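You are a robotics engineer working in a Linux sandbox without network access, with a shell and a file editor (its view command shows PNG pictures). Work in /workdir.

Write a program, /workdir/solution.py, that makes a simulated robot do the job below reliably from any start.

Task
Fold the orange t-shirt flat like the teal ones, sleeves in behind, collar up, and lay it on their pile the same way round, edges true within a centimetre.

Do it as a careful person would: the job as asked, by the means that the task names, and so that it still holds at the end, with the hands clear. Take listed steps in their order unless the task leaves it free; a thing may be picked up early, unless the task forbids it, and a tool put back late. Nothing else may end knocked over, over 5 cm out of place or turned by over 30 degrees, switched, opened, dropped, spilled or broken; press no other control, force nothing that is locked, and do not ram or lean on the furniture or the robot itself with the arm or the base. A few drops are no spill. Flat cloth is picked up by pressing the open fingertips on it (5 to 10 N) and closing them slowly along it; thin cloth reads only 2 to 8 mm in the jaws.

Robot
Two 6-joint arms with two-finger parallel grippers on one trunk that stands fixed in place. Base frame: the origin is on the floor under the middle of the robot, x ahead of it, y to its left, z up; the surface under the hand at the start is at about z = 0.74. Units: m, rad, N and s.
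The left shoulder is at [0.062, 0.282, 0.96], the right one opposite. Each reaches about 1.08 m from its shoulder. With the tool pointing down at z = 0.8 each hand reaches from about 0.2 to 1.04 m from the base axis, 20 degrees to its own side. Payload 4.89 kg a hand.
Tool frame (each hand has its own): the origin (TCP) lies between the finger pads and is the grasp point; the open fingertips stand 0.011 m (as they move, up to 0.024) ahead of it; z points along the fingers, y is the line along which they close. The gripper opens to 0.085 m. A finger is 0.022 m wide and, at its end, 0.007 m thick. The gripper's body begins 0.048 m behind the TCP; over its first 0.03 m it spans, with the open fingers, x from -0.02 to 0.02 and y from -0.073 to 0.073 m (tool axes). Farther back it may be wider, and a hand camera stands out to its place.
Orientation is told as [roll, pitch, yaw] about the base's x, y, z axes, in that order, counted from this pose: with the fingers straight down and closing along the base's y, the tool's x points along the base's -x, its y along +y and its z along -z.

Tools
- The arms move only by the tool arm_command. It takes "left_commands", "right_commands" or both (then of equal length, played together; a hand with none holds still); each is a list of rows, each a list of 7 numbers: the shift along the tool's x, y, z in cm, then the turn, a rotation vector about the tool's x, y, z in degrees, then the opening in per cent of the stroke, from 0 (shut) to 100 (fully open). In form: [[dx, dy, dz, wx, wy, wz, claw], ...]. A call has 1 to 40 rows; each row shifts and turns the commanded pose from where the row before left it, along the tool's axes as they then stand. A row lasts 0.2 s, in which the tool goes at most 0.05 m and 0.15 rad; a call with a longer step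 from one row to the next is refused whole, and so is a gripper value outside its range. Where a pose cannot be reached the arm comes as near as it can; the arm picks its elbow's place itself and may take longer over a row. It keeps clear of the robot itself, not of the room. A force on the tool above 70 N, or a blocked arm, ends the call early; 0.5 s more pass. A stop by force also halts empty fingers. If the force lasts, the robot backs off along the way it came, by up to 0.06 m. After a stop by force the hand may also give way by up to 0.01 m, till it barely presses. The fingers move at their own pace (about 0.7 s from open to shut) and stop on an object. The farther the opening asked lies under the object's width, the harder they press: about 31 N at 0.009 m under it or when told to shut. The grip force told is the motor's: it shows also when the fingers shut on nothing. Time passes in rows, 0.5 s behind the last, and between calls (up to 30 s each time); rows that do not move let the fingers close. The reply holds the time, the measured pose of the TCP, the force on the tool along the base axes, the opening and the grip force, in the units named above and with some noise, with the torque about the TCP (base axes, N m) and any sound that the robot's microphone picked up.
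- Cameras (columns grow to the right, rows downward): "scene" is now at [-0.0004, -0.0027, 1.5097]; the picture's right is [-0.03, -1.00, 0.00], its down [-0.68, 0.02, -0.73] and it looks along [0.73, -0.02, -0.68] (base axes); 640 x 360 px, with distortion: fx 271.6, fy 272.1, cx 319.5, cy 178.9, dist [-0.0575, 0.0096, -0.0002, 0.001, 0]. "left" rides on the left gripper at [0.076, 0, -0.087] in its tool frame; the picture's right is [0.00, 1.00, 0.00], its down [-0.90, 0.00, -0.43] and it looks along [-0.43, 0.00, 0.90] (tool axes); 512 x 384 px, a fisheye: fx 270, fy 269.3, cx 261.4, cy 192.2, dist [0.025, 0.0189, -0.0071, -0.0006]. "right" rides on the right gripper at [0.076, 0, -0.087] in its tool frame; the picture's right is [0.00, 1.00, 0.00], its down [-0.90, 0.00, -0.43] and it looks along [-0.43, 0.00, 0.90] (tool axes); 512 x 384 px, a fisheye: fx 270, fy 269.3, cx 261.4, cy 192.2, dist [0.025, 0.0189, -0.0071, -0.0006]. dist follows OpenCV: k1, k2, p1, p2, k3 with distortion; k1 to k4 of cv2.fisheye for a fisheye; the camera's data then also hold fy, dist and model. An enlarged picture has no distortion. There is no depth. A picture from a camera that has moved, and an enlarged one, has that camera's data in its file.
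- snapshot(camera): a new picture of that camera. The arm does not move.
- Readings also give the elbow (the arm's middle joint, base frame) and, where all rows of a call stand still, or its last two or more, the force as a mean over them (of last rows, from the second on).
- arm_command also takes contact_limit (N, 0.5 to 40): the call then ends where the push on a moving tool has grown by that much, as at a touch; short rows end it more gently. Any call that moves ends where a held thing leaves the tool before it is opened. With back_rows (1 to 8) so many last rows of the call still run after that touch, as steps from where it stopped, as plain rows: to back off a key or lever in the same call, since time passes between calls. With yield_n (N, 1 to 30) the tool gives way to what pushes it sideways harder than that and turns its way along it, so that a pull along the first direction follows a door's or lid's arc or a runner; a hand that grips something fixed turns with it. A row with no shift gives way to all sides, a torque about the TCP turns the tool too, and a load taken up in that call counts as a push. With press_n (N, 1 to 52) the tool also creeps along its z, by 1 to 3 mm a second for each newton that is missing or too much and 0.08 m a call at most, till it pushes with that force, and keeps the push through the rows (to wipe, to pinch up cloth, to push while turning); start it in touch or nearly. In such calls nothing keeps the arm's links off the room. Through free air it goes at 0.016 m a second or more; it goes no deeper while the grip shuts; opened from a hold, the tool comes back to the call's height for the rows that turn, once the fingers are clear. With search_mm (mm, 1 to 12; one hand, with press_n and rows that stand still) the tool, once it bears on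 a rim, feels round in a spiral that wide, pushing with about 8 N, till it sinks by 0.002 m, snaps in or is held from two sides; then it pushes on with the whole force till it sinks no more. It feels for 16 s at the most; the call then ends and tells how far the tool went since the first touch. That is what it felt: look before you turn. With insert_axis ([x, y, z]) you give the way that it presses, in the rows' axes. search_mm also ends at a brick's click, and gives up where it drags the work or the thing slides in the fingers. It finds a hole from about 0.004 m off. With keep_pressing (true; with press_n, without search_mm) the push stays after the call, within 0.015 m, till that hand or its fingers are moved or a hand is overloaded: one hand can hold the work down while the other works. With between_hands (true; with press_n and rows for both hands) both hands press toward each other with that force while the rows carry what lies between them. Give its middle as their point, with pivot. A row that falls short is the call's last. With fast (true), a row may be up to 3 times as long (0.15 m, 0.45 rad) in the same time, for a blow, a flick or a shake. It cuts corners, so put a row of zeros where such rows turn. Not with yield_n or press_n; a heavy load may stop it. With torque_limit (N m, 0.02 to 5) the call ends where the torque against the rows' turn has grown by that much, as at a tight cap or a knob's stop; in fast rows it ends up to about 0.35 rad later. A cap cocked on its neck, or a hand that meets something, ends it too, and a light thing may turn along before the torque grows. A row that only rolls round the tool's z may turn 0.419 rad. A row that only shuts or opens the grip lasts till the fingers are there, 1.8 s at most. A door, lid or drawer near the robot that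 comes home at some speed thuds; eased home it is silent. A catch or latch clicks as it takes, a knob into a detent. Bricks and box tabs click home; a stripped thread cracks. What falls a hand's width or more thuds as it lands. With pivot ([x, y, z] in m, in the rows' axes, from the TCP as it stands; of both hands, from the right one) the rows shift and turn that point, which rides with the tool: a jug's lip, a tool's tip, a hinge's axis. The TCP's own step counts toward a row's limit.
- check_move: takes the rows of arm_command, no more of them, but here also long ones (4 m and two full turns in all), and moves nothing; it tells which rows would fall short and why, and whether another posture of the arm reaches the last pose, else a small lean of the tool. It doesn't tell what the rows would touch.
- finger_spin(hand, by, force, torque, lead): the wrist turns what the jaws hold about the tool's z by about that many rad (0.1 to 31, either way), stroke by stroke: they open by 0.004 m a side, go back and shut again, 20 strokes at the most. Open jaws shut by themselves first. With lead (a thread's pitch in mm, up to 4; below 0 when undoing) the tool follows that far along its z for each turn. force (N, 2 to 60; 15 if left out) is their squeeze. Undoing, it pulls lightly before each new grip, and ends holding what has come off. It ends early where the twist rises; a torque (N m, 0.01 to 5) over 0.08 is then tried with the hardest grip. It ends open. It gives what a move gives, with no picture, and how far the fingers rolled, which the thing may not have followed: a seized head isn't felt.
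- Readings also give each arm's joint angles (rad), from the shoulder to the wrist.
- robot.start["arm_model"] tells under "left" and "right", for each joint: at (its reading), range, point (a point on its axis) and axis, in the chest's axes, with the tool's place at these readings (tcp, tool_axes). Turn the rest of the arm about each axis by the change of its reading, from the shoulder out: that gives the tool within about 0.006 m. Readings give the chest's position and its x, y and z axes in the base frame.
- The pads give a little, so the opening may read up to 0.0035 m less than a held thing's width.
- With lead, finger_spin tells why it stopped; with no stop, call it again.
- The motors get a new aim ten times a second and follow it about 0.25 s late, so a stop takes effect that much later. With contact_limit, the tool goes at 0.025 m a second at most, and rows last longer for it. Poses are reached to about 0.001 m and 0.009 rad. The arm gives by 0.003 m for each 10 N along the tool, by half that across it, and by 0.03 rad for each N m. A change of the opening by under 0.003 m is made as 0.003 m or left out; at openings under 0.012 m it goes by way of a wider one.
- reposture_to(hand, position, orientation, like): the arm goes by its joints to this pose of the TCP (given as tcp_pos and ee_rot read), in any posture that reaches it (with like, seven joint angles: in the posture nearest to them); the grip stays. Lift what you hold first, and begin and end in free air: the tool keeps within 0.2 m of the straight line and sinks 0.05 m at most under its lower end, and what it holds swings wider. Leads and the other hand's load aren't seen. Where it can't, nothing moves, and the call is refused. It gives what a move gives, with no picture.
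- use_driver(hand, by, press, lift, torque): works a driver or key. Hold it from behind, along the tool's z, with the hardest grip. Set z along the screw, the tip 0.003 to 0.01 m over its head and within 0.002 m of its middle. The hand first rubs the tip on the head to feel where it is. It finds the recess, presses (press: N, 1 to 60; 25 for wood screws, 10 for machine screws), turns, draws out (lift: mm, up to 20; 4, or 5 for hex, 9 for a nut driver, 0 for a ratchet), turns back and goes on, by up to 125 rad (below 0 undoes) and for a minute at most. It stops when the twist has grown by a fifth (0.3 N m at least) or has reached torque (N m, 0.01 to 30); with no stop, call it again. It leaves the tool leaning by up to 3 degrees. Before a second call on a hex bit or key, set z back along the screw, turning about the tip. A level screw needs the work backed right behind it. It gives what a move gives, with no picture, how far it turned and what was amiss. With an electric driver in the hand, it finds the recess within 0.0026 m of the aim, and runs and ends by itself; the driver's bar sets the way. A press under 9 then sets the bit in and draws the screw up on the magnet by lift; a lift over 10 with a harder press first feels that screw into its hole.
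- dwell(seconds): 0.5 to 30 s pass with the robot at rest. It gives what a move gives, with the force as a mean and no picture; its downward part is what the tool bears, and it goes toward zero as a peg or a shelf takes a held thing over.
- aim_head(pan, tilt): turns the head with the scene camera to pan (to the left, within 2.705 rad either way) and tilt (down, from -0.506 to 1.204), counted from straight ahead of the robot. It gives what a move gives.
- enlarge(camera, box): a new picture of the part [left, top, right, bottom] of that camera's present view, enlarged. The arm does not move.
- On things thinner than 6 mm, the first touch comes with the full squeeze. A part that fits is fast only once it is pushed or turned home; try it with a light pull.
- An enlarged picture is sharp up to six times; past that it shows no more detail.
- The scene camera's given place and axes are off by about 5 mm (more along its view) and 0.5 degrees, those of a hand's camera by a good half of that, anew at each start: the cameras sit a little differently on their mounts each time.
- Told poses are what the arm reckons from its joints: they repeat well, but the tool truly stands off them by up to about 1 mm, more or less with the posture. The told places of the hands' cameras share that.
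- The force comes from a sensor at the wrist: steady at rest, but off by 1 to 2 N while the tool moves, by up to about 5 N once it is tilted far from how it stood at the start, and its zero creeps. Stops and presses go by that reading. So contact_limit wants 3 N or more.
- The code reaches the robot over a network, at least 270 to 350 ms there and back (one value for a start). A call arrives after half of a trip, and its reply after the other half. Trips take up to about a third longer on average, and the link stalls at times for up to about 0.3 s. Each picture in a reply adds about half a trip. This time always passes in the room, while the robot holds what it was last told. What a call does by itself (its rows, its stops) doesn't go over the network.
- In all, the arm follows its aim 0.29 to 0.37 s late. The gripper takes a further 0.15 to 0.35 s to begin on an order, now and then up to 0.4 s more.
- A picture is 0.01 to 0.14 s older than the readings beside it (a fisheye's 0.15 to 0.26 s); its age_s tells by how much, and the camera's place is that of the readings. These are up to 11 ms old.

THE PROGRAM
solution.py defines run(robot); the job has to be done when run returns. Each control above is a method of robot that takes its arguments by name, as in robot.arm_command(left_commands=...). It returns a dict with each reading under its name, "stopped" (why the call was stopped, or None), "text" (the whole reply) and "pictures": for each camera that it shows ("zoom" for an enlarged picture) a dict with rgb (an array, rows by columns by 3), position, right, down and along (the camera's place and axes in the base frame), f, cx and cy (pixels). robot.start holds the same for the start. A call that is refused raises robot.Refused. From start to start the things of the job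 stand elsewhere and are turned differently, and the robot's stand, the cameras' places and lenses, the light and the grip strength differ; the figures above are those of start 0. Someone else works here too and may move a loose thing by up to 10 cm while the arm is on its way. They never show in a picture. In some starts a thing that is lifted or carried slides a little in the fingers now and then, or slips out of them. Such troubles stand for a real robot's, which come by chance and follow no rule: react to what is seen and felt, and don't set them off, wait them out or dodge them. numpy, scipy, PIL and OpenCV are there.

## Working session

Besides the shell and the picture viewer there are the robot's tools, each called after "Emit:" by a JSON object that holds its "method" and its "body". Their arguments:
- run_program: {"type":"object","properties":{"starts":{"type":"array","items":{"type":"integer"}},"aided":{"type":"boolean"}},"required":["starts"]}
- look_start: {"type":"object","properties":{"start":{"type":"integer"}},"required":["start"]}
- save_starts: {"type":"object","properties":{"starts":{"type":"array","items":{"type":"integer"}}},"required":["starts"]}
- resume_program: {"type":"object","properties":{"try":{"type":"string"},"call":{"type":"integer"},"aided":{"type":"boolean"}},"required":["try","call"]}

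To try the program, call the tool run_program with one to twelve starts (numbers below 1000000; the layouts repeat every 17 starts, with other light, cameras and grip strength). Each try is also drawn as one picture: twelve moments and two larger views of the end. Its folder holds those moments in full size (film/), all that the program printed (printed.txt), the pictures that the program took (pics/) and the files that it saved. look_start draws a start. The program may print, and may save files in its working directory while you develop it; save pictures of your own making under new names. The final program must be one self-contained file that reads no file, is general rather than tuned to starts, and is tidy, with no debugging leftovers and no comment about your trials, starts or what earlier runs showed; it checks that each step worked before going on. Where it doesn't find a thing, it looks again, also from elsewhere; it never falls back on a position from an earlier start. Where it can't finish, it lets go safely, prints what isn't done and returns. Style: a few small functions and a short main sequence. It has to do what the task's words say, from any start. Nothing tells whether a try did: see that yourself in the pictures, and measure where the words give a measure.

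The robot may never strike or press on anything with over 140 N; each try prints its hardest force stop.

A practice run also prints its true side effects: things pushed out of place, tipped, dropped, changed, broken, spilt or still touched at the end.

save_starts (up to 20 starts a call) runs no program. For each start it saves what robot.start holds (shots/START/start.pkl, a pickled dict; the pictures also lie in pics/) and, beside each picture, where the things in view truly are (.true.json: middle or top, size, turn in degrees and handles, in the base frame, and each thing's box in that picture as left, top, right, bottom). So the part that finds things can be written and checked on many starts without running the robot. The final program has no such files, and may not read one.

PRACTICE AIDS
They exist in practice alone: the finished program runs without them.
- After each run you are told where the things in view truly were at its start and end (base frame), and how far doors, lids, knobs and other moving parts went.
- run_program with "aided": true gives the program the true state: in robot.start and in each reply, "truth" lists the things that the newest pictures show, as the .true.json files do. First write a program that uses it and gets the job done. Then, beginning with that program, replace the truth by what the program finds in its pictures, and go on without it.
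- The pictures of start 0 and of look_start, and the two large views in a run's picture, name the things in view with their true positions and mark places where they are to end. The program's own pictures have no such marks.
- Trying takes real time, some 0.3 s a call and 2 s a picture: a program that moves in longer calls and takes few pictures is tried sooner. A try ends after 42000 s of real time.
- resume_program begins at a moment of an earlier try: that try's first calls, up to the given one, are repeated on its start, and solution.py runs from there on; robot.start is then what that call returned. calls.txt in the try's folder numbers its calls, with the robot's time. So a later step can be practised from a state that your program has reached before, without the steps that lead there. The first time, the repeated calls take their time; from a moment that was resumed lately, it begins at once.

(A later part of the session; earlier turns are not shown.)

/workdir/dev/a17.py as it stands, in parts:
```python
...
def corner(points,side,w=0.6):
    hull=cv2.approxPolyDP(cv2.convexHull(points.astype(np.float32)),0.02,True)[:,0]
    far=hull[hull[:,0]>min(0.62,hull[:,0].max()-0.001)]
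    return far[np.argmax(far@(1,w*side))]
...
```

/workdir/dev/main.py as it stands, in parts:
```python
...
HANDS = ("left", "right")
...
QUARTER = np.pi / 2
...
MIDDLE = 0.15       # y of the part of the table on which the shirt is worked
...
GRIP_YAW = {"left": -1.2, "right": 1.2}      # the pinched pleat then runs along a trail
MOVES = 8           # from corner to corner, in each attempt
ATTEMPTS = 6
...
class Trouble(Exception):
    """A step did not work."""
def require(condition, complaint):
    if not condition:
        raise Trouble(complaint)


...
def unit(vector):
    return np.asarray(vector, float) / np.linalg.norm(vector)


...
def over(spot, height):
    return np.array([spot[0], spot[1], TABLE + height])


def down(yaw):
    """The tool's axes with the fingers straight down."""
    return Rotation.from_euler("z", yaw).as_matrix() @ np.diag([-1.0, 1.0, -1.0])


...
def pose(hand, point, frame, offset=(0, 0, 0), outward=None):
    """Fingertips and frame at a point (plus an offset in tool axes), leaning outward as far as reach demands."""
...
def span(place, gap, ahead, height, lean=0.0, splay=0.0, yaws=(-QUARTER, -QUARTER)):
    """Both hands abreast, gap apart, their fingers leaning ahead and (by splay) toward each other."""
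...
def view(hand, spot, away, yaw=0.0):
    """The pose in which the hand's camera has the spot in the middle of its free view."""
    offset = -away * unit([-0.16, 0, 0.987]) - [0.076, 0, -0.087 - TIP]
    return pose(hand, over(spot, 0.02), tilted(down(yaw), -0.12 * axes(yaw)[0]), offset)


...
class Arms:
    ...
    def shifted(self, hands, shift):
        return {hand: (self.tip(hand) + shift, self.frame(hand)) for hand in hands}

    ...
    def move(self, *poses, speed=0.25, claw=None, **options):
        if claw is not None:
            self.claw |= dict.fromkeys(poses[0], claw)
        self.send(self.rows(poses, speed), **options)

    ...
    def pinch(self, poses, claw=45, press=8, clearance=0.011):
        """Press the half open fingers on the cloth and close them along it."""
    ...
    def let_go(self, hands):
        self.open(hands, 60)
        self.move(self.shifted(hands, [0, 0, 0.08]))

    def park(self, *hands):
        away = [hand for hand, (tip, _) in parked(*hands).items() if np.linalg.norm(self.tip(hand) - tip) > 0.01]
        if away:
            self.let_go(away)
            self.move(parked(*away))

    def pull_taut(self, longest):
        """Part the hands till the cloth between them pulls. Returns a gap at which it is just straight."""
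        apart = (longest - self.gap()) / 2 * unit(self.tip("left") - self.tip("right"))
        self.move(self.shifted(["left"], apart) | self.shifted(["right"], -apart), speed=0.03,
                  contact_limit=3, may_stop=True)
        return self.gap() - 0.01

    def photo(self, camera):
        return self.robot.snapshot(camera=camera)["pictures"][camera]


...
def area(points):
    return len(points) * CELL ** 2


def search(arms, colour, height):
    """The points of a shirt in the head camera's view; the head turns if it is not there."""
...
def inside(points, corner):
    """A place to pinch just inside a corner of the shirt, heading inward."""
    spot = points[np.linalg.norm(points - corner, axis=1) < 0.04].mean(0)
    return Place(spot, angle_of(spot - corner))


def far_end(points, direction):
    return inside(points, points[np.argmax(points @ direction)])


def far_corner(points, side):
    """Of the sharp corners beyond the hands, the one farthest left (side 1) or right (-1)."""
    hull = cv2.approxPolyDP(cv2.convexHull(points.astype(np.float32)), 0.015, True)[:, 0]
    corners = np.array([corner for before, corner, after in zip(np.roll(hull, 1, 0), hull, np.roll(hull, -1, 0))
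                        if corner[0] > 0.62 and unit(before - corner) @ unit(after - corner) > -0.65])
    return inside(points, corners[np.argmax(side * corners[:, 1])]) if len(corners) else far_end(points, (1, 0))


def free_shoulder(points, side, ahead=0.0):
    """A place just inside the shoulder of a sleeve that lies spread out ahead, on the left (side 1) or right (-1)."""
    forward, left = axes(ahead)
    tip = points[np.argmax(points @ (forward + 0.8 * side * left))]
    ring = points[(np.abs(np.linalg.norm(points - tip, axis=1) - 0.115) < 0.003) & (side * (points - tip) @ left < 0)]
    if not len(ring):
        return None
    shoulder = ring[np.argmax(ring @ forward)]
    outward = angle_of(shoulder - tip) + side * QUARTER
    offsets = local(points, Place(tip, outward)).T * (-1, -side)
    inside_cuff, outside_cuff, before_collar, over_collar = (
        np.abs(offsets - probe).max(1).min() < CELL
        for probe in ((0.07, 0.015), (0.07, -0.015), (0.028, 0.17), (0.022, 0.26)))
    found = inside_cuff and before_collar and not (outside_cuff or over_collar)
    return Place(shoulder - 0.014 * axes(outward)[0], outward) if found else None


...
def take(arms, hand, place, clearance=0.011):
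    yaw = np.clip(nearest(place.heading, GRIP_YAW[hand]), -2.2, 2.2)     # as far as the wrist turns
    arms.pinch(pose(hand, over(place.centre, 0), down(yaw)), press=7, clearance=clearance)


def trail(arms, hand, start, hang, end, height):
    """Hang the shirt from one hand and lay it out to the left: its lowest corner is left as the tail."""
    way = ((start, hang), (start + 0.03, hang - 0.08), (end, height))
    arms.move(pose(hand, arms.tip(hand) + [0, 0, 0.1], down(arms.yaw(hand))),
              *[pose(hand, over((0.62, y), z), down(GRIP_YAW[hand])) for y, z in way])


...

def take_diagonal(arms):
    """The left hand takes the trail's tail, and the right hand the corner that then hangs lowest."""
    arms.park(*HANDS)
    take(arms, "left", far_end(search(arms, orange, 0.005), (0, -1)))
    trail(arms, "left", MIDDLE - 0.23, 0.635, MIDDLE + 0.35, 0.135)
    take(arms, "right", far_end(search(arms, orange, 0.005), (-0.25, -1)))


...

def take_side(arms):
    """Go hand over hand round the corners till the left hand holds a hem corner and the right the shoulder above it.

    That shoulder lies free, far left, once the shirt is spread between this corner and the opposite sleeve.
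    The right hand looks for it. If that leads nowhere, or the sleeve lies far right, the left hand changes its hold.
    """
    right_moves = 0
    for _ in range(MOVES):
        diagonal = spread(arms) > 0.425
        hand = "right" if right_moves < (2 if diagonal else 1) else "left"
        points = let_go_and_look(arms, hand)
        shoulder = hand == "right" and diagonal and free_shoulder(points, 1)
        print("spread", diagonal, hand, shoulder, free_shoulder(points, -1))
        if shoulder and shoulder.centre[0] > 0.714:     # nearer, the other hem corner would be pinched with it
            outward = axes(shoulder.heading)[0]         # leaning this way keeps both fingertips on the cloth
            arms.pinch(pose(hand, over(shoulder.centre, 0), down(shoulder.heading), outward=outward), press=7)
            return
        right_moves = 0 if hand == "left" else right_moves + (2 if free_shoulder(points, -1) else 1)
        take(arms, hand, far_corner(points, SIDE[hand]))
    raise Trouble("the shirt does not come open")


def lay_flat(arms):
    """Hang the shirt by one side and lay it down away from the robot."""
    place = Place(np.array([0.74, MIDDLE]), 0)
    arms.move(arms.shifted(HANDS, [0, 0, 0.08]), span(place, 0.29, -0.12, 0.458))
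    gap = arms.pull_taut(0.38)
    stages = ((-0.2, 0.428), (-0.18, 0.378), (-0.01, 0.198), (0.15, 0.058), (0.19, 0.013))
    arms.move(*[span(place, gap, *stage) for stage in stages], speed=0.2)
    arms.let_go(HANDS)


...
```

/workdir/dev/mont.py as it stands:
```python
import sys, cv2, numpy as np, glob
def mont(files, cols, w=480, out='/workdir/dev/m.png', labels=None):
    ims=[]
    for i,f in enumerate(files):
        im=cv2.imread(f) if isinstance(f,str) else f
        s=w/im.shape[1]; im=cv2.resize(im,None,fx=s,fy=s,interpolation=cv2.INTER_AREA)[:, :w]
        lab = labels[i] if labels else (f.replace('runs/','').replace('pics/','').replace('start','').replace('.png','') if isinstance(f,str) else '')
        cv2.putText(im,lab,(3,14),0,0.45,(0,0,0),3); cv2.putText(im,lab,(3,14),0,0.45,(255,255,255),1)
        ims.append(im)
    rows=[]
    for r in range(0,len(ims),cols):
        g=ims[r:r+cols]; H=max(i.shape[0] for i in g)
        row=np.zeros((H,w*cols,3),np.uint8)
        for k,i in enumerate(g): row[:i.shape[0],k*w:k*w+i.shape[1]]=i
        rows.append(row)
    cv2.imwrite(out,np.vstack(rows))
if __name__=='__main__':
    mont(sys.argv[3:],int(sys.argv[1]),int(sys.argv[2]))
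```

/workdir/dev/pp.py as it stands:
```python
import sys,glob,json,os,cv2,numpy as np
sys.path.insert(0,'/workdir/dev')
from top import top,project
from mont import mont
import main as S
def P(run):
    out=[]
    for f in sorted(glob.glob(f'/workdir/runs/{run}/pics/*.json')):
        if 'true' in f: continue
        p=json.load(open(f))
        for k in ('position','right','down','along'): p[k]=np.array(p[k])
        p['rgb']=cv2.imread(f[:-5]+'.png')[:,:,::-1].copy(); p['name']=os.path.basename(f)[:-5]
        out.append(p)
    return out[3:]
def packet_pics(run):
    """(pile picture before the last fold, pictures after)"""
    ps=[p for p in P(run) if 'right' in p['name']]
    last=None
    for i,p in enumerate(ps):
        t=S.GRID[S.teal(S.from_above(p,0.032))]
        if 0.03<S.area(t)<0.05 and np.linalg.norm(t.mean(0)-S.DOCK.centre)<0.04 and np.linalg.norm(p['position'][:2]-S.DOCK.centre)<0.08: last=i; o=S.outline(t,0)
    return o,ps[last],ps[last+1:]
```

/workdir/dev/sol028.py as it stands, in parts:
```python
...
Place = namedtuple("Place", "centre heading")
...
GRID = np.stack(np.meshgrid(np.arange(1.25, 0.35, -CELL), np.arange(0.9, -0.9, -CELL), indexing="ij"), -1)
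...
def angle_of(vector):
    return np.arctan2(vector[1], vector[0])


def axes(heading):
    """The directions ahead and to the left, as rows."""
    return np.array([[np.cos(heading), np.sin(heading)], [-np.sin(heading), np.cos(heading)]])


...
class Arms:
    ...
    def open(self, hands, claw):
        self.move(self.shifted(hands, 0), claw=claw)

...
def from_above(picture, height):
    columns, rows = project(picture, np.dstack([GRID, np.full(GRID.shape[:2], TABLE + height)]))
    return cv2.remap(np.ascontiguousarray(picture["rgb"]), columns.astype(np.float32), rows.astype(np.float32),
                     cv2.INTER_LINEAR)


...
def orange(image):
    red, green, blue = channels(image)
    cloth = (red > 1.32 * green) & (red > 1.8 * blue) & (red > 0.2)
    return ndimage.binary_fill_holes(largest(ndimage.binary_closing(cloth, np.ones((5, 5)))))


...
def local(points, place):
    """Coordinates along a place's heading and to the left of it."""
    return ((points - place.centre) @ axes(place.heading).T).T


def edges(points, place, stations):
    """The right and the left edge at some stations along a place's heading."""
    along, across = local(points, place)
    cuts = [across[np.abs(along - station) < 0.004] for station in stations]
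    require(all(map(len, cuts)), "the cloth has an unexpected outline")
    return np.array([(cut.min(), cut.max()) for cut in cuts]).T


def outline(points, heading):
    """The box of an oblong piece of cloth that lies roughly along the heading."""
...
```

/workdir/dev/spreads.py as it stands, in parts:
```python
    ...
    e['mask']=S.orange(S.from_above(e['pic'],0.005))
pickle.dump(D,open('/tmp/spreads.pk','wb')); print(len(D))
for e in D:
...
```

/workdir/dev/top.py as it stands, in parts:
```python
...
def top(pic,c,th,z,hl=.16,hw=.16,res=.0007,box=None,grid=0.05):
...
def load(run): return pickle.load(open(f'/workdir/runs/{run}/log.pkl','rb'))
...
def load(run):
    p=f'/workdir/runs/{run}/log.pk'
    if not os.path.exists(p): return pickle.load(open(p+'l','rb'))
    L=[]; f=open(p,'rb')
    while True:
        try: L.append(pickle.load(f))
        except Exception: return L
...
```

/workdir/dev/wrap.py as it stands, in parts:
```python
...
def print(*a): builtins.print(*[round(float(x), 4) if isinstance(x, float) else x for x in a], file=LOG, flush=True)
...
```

View /workdir/dev/m.png

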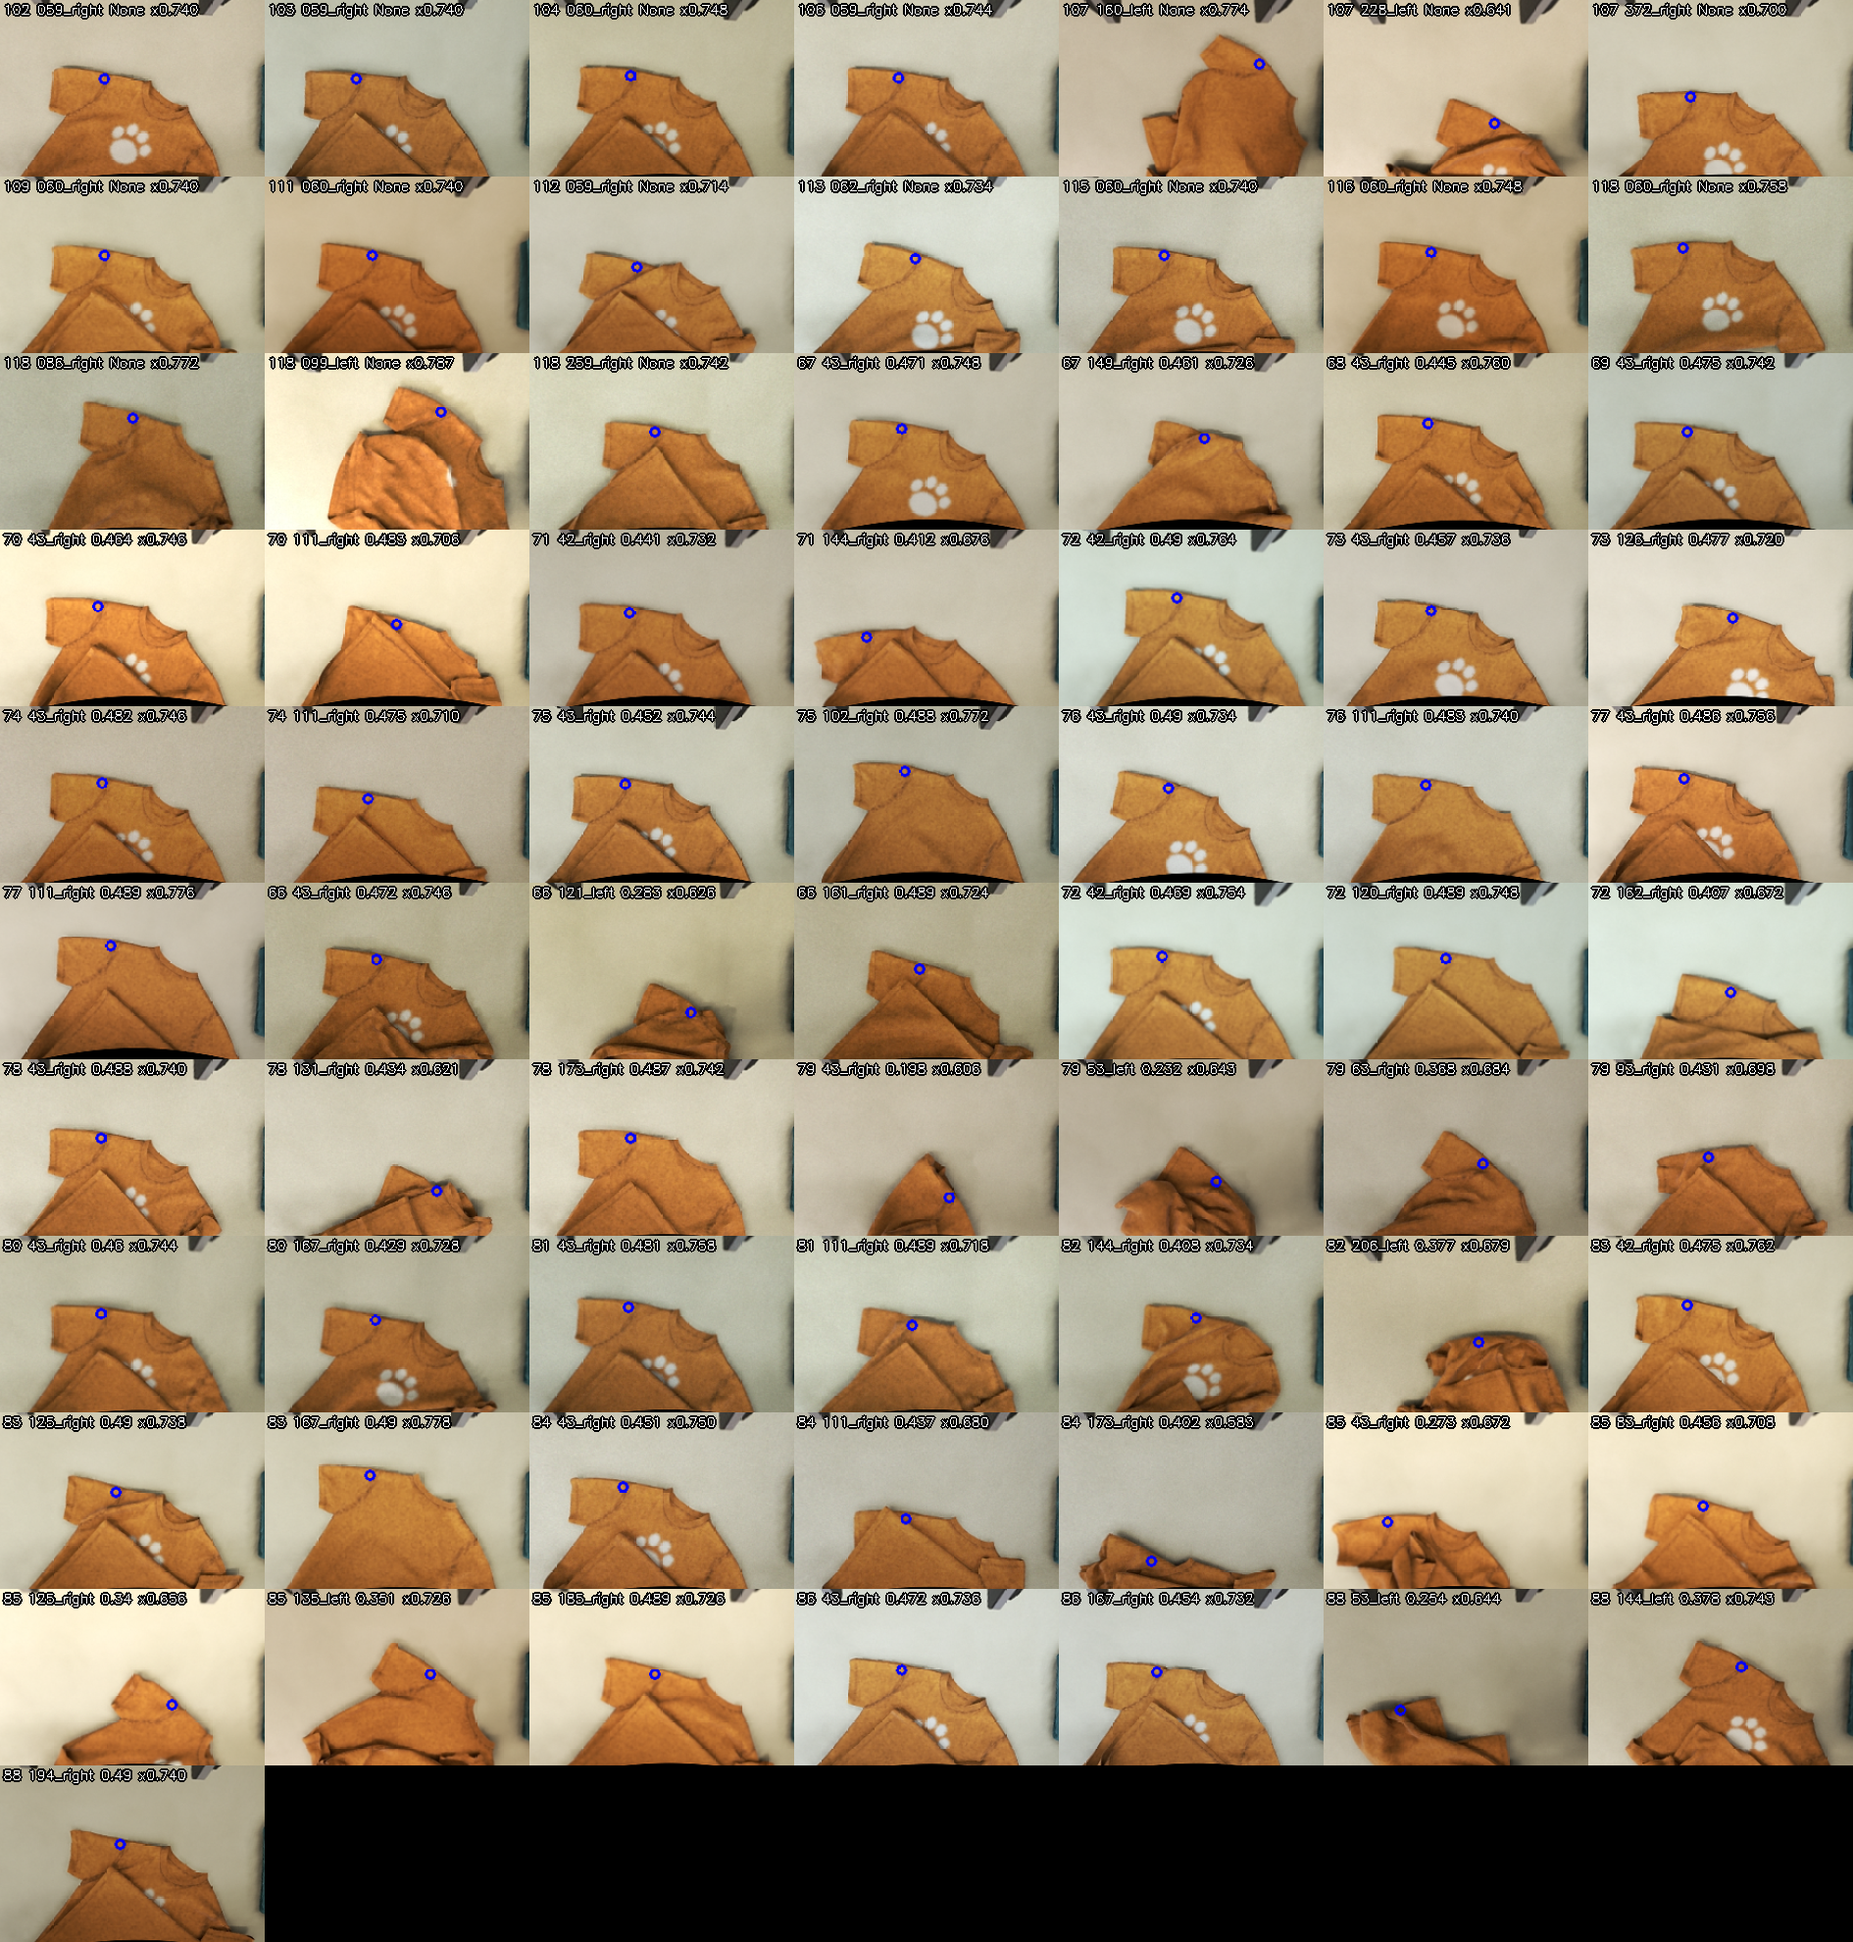

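```bash
cd /workdir/dev; cat > b5.py <<'E'
from pp import *
import pickle
D=pickle.load(open('/tmp/spreads.pk','rb')); ims=[];labs=[]
e=[e for e in D if e['run']=='028_start107' and e['name'].startswith('060')][0]
points=S.GRID[e['mask']]; side=1; forward,left=S.axes(0)
tip = points[np.argmax(points @ (forward + 0.8 * side * left))]
ring = points[(np.abs(np.linalg.norm(points - tip, axis=1) - 0.115) < 0.003) & (side * (points - tip) @ left < 0)]
sh = ring[np.argmax(ring @ forward)]; outward = S.angle_of(sh - tip) + S.QUARTER
off = S.local(points, S.Place(tip, outward)).T * (-1, -side)
print(tip,sh,outward,[np.abs(off-p).max(1).min().round(4) for p in ((0.07, 0.015), (0.07, -0.015), (0.028, 0.17), (0.022, 0.26))])
im=top(e['pic'],(0.7,0.2),0,0.747,.17,.2,.001,grid=0)
px=lambda q:(int((.4-q[1])/.001),int((.87-q[0])/.001))
for p in ((0,0),(0.07, 0.015), (0.07, -0.015), (0.028, 0.17), (0.022, 0.26)): cv2.circle(im,px(tip-np.array(p)@S.axes(outward)),3,(255,0,0),-1)
ims.append(im); labs.append('107')
for s in (118,102,103,104,106,109,111,112,113,115,116):
    run=f'028_start{s}'
    p=[p for p in P(run) if 'right' in p['name'] and np.linalg.norm(p['position'][:2]-(0.69,0.19))<0.08 and abs(abs(p['right'][0])-0.7)<0.1][-1]
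    im=S.from_above(p,0.012); pts=S.GRID[S.orange(im)]; o=S.outline(pts,-0.785)
    r,l=S.edges(pts,o,np.linspace(-o.length/2+0.012,0,8))
    print(s,round(o.length,3),'L',(l*1000).round(),'R',(r*1000).round())
    ims.append(top(p,o.centre,o.heading,0.754,.235,.13,.0012,grid=0)); labs.append(str(s))
mont(ims,6,300,labels=labs)
E
python3 b5.py
```

```text
[0.734 0.222] [0.726 0.11 ] -0.07130746478529049 [np.float64(0.0009), np.float64(0.0007), np.float64(0.0004), np.float64(0.0336)]Traceback (most recent call last):
  File "/workdir/dev/b5.py", line 17, in <module>
    p=[p for p in P(run) if 'right' in p['name'] and np.linalg.norm(p['position'][:2]-(0.69,0.19))<0.08 and abs(abs(p['right'][0])-0.7)<0.1][-1]
      ~~~~~~~~~~~~~~~~~~~~~~~~~~~~~~~~~~~~~~~~~~~~~~~~~~~~~~~~~~~~~~~~~~~~~~~~~~~~~~~~~~~~~~~~~~~~~~~~~~~~~~~~~~~~~~~~~~~~~~~~~~~~~~~~~~~~~~^^^^
IndexError: list index out of range
```

View /workdir/dev/m.png

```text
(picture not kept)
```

```bash
cd /workdir/dev; sed -i "s/np.linalg.norm(p\['position'\]\[:2\]-(0.69,0.19))<0.08 and abs(abs(p\['right'\]\[0\])-0.7)<0.1/np.linalg.norm(p['position'][:2]-(0.69,0.19))<0.13 and abs(abs(p['right'][0])-0.7)<0.15/" b5.py; python3 b5.py
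```

```text
[0.734 0.222] [0.726 0.11 ] -0.07130746478529049 [np.float64(0.0009), np.float64(0.0007), np.float64(0.0004), np.float64(0.0336)]
118 0.428 L [88. 87. 87. 87. 88. 89. 88. 89.] R [-88. -89. -89. -88. -88. -88. -87. -87.]
102 0.423 L [77. 80. 84. 85. 87. 87. 87. 87.] R [-84. -84. -84. -84. -84. -84. -84. -84.]
103 0.422 L [78. 84. 86. 88. 89. 90. 89. 90.] R [-79. -82. -85. -88. -89. -91. -91. -91.]
104 0.421 L [74. 79. 82. 83. 83. 85. 86. 88.] R [-88. -87. -84. -82. -82. -82. -81. -80.]
106 0.424 L [73. 80. 84. 84. 85. 88. 87. 88.] R [-81. -84. -85. -85. -86. -85. -85. -85.]
109 0.425 L [77. 78. 81. 82. 86. 87. 88. 89.] R [-79. -82. -84. -86. -86. -85. -84. -85.]
111 0.416 L [78. 80. 84. 85. 85. 85. 86. 85.] R [-83. -85. -85. -84. -83. -84. -83. -82.]
112 0.429 L [78. 81. 84. 86. 87. 89. 89. 89.] R [-81. -87. -87. -86. -85. -84. -84. -84.]
113 0.426 L [11. 77. 83. 85. 86. 86. 87. 85.] R [-85. -85. -84. -83. -82. -81. -82. -82.]
115 0.43 L [78. 80. 83. 85. 87. 88. 89. 89.] R [-85. -85. -86. -86. -86. -86. -85. -85.]
116 0.417 L [75. 79. 82. 83. 83. 83. 83. 84.] R [-81. -82. -82. -82. -81. -81. -82. -83.]
```

View /workdir/dev/m.png

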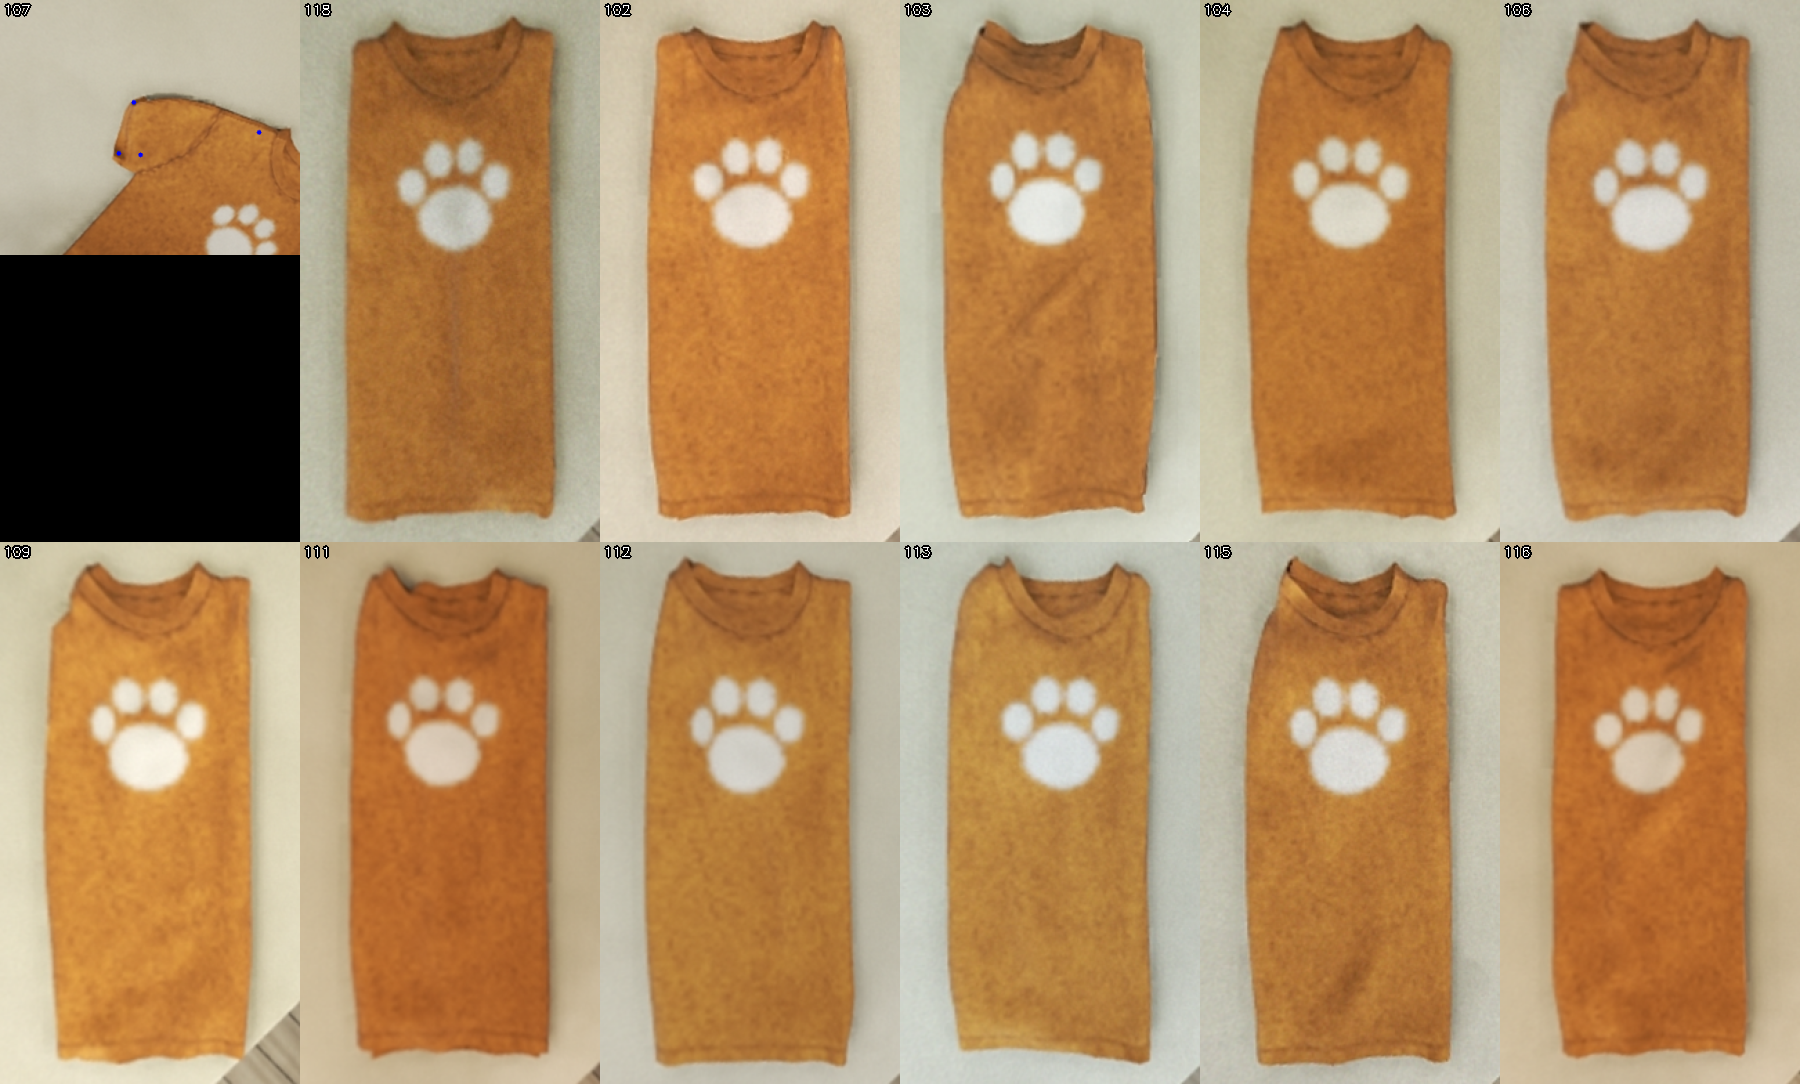

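```bash
cd /workdir/dev; python3 - <<'E'
p='main.py'; s=open(p).read()
a=s.index('def far_corner('); b=s.index('def free_shoulder(')
s=s[:a]+'''def far_corners(points):
    """The sharp corners of the spread shirt beyond the hands, from left to right."""
    hull = cv2.approxPolyDP(cv2.convexHull(points.astype(np.float32)), 0.015, True)[:, 0]
    corners = [corner for before, corner, after in zip(np.roll(hull, 1, 0), hull, np.roll(hull, -1, 0))
               if corner[0] > 0.62 and unit(before - corner) @ unit(after - corner) > -0.65]
    return sorted(corners, key=lambda corner: -corner[1]) or [points[np.argmax(points[:, 0])]]


def is_hem_corner(points, corner):
    """Whether two straight edges, both longer than a cuff, meet there at a right angle."""
    along, across = local(points, Place(corner, inside(points, corner).heading))
    radii, bearings = np.hypot(along, across), np.arctan2(across, along)
    arcs = [bearings[np.abs(radii - radius) < 0.003] for radius in (0.06, 0.08, 0.1, 0.12, 0.14)]
    if not all(map(len, arcs)):
        return False
    ends = np.array([(arc.min(), arc.max()) for arc in arcs])
    return np.ptp(ends, axis=0).max() < 0.13 and abs(np.diff(ends).mean() - QUARTER) < 0.25


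'''+s[b:]
open(p,'w').write(s)
E
cat > b6.py <<'E'
from pp import *
import pickle
D=pickle.load(open('/tmp/spreads.pk','rb')); A=[[],[]];B=[[],[]]
for e in D:
    pts=S.GRID[e['mask']]; s=S.free_shoulder(pts,1); ok=s and e['hand']=='right' and s.centre[0]>0.714
    cs=S.far_corners(pts); hs=[c for c in cs if S.is_hem_corner(pts,c)]
    if ok:
        if hs: print('hem in accepted',e['run'],e['name'])
        continue
    im=top(e['pic'],(0.72,0.13),0,0.747,.2,.3,.0032,grid=0)
    for c in cs: cv2.circle(im,(int((.43-c[1])/.0032),int((.92-c[0])/.0032)),4,(255,0,0) if any(c is h for h in hs) else (0,0,0),2 if any(c is h for h in hs) else 1)
    T=A if hs else B
    T[0].append(im); T[1].append(f"{e['run'][9:]} {e['name']}")
print(len(A[0]),len(B[0]))
mont(A[0],10,188,labels=A[1]); os.system('cp m.png m1.png'); mont(B[0],10,188,labels=B[1])
E
python3 b6.py
```

```text
hem in accepted 024_start67 149_right
42 95
```

View /workdir/dev/m1.png

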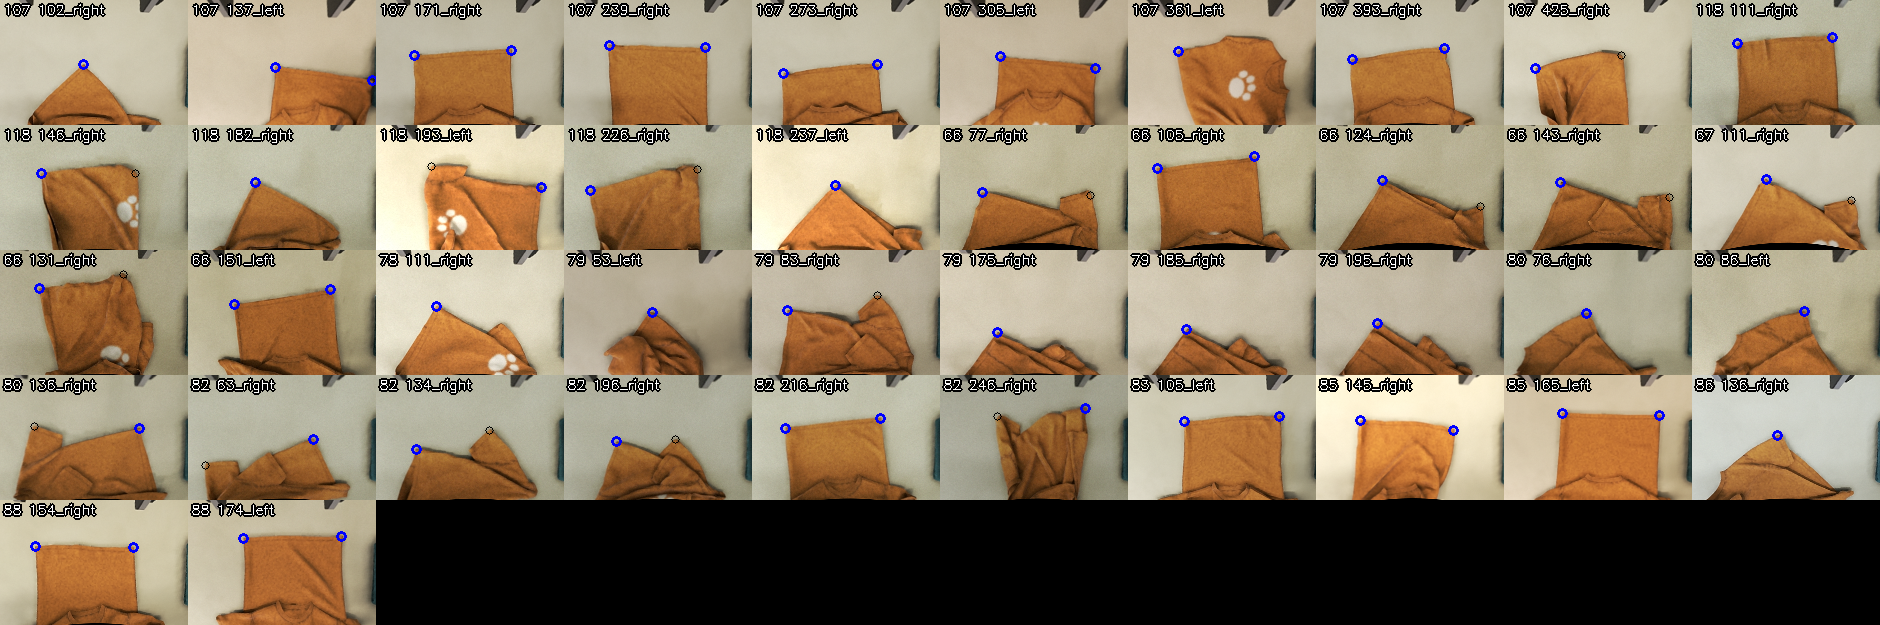

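View /workdir/dev/m.png

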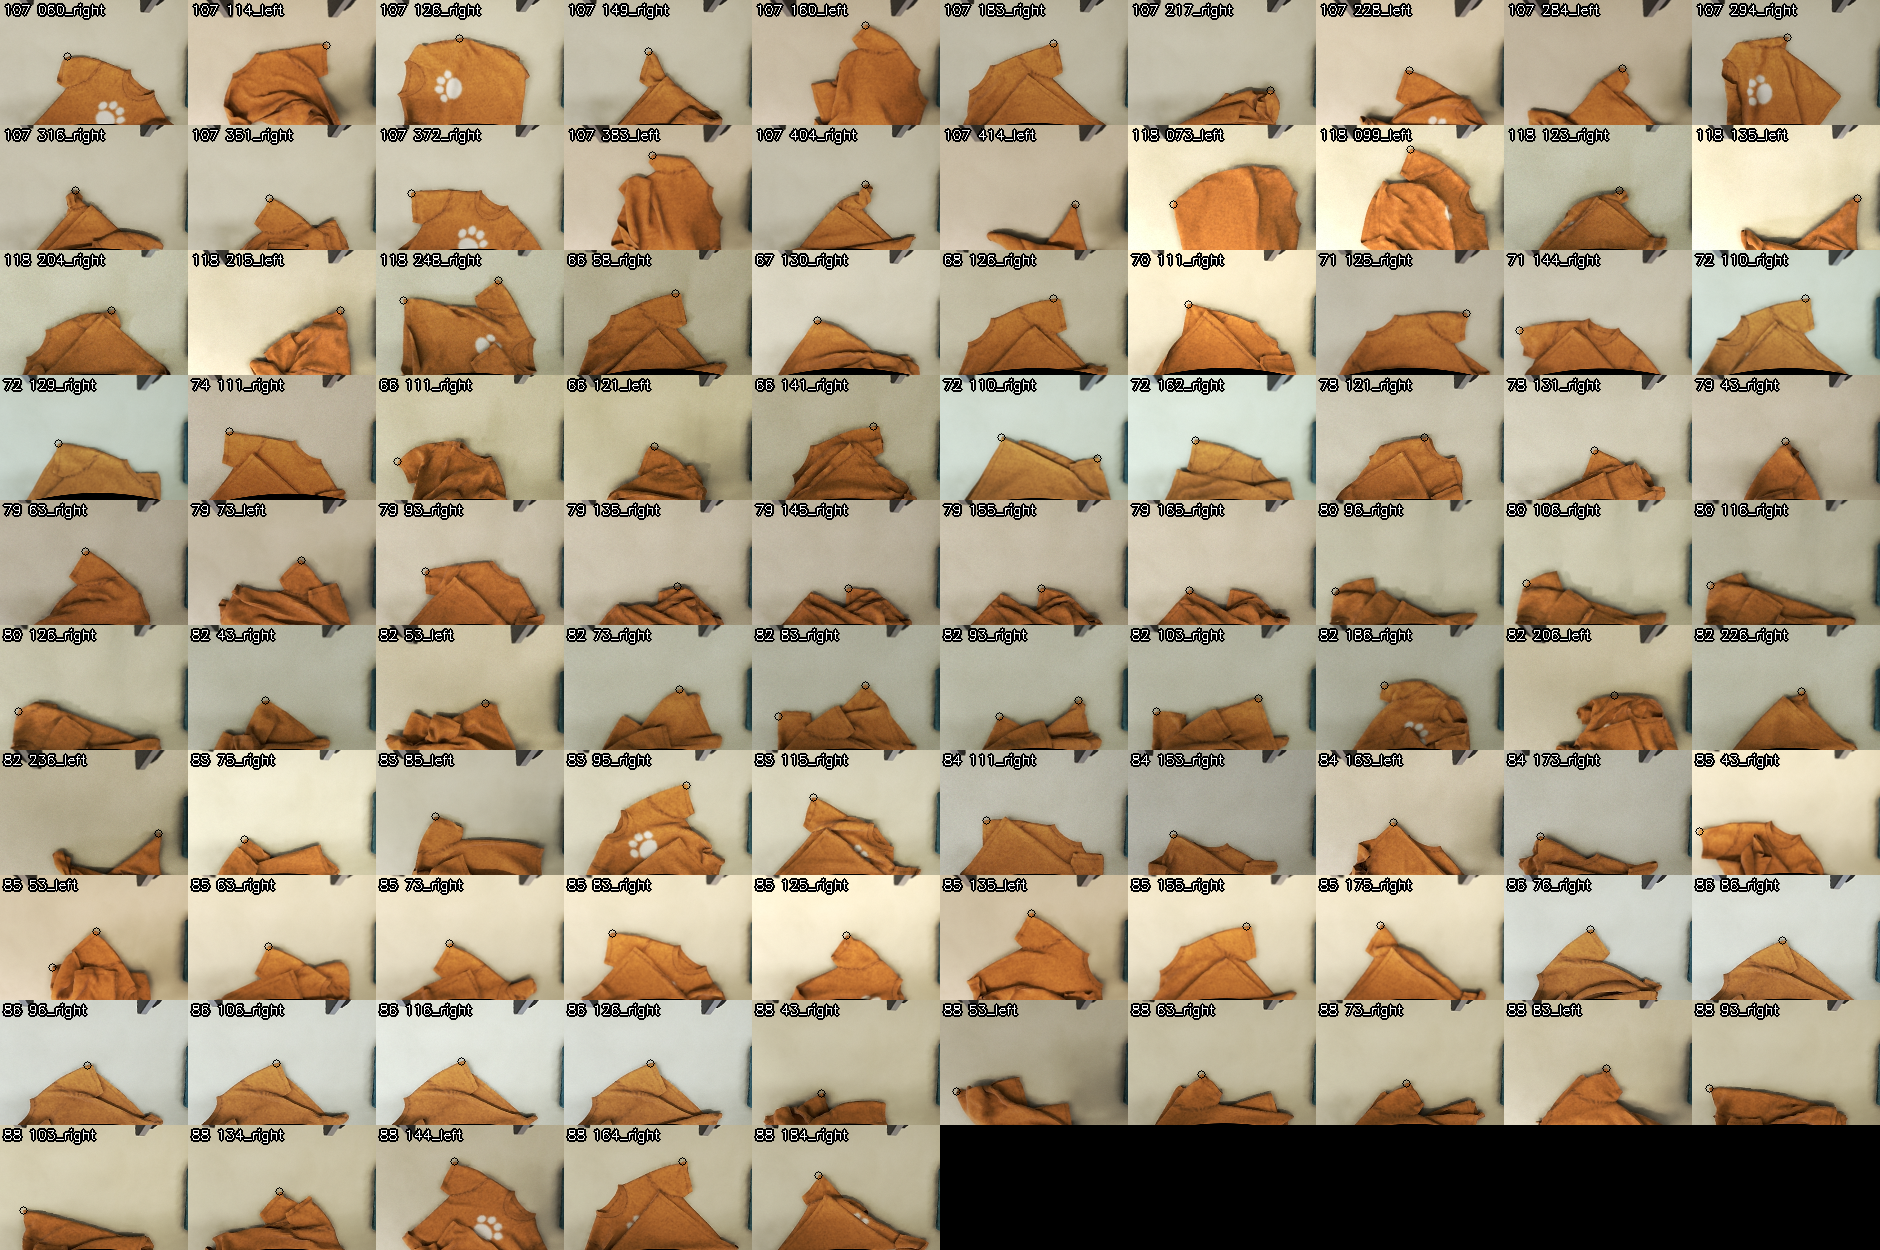

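```bash
cd /workdir/dev; python3 - <<'E'
p='main.py'; s=open(p).read()
a=s.index('def take_diagonal('); b=s.index('def lay_flat(')
s=s[:a]+'''def take_diagonal(arms, corner):
    """The left hand takes a corner, and the right hand the corner that then hangs lowest."""
    take(arms, "left", corner)
    trail(arms, "left", MIDDLE - 0.23, 0.635, MIDDLE + 0.35, 0.135)
    take(arms, "right", far_end(search(arms, orange, 0.005), (-0.25, -1)))


def spread(arms):
    """Lift the shirt with both hands, pull it taut and lay it out beyond them."""
    place, yaws = Place(np.array([0, MIDDLE - 0.03]), 0), [GRIP_YAW[hand] for hand in HANDS]
    arms.move(span(place, min(arms.gap(), 0.39), 0.62, 0.435, yaws=yaws))
    gap = arms.pull_taut(0.5)
    arms.move(span(place, gap, 0.93, 0.372, yaws=yaws), span(place, gap, 0.53, 0.035, yaws=yaws))


def let_go_and_look(arms):
    """The points of the spread shirt as the right hand sees them, while the left keeps its hold."""
    arms.let_go(["right"])
    arms.claw["right"] = 100
    arms.move(view("right", (0.69, MIDDLE), 0.38) | arms.shifted(["left"], [-0.05, 0, 0.02]))
    points = GRID[orange(from_above(arms.photo("right"), 0.005))]
    require(area(points) > 0.01, "the shirt does not lie before the hands")
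    return points


def next_corner(arms, points):
    """Where to take the spread shirt anew: a hem corner that lies free or below a free sleeve, else the farthest."""
    arms.park(*HANDS)
    for corner in far_corners(points):
        if is_hem_corner(points, corner):
            return inside(points, corner)
    for side in (1, -1):
        shoulder = free_shoulder(points, side)
        if shoulder and shoulder.centre[0] > 0.67:
            return far_end(search(arms, orange, 0.005), (-0.8, side))
    return far_end(points, (1, 0))


def take_side(arms):
    """Get a hem corner into the left hand and the shoulder above it into the right.

    That shoulder lies free, far left, once the shirt is spread between this corner and the opposite sleeve.
    """
    arms.park(*HANDS)
    corner = far_end(search(arms, orange, 0.005), (0, -1))      # the trail's tail
    for _ in range(HANGS):
        take_diagonal(arms, corner)
        spread(arms)
        points = let_go_and_look(arms)
        shoulder = free_shoulder(points, 1)
        if shoulder and shoulder.centre[0] > 0.714:     # nearer, the other hem corner would be pinched with it
            outward = axes(shoulder.heading)[0]         # leaning this way keeps both fingertips on the cloth
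            arms.pinch(pose("right", over(shoulder.centre, 0), down(shoulder.heading), outward=outward), press=7)
            return
        corner = next_corner(arms, points)
    raise Trouble("the shirt does not come open")


'''+s[b:]
s=s.replace("    take_diagonal(arms)\n    take_side(arms)","    take_side(arms)")
s=s.replace("MOVES = 8           # from corner to corner, in each attempt","HANGS = 4           # corners by which the shirt is hung, at most, in each attempt")
s=s.replace("    return sorted(corners, key=lambda corner: -corner[1]) or [points[np.argmax(points[:, 0])]]","    return sorted(corners, key=lambda corner: -corner[1])")
open(p,'w').write(s)
E
cat > b7.py <<'E'
from pp import *
import pickle
D=pickle.load(open('/tmp/spreads.pk','rb')); ims=[];labs=[]
for e in D:
    pts=S.GRID[e['mask']]; s=S.free_shoulder(pts,1); m=S.free_shoulder(pts,-1)
    if s and s.centre[0]>0.714 or any(S.is_hem_corner(pts,c) for c in S.far_corners(pts)): continue
    t=[(k,x.centre[0]) for k,x in (('L',s),('R',m)) if x]
    if not t: continue
    ims.append(top(e['pic'],(0.72,0.13),0,0.747,.2,.3,.0032,grid=0)); labs.append(f"{e['run'][9:]} "+' '.join(f'{k}{x:.3f}' for k,x in t))
mont(ims,10,188,labels=labs)
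E
python3 b7.py
```

```text
(no output)
```

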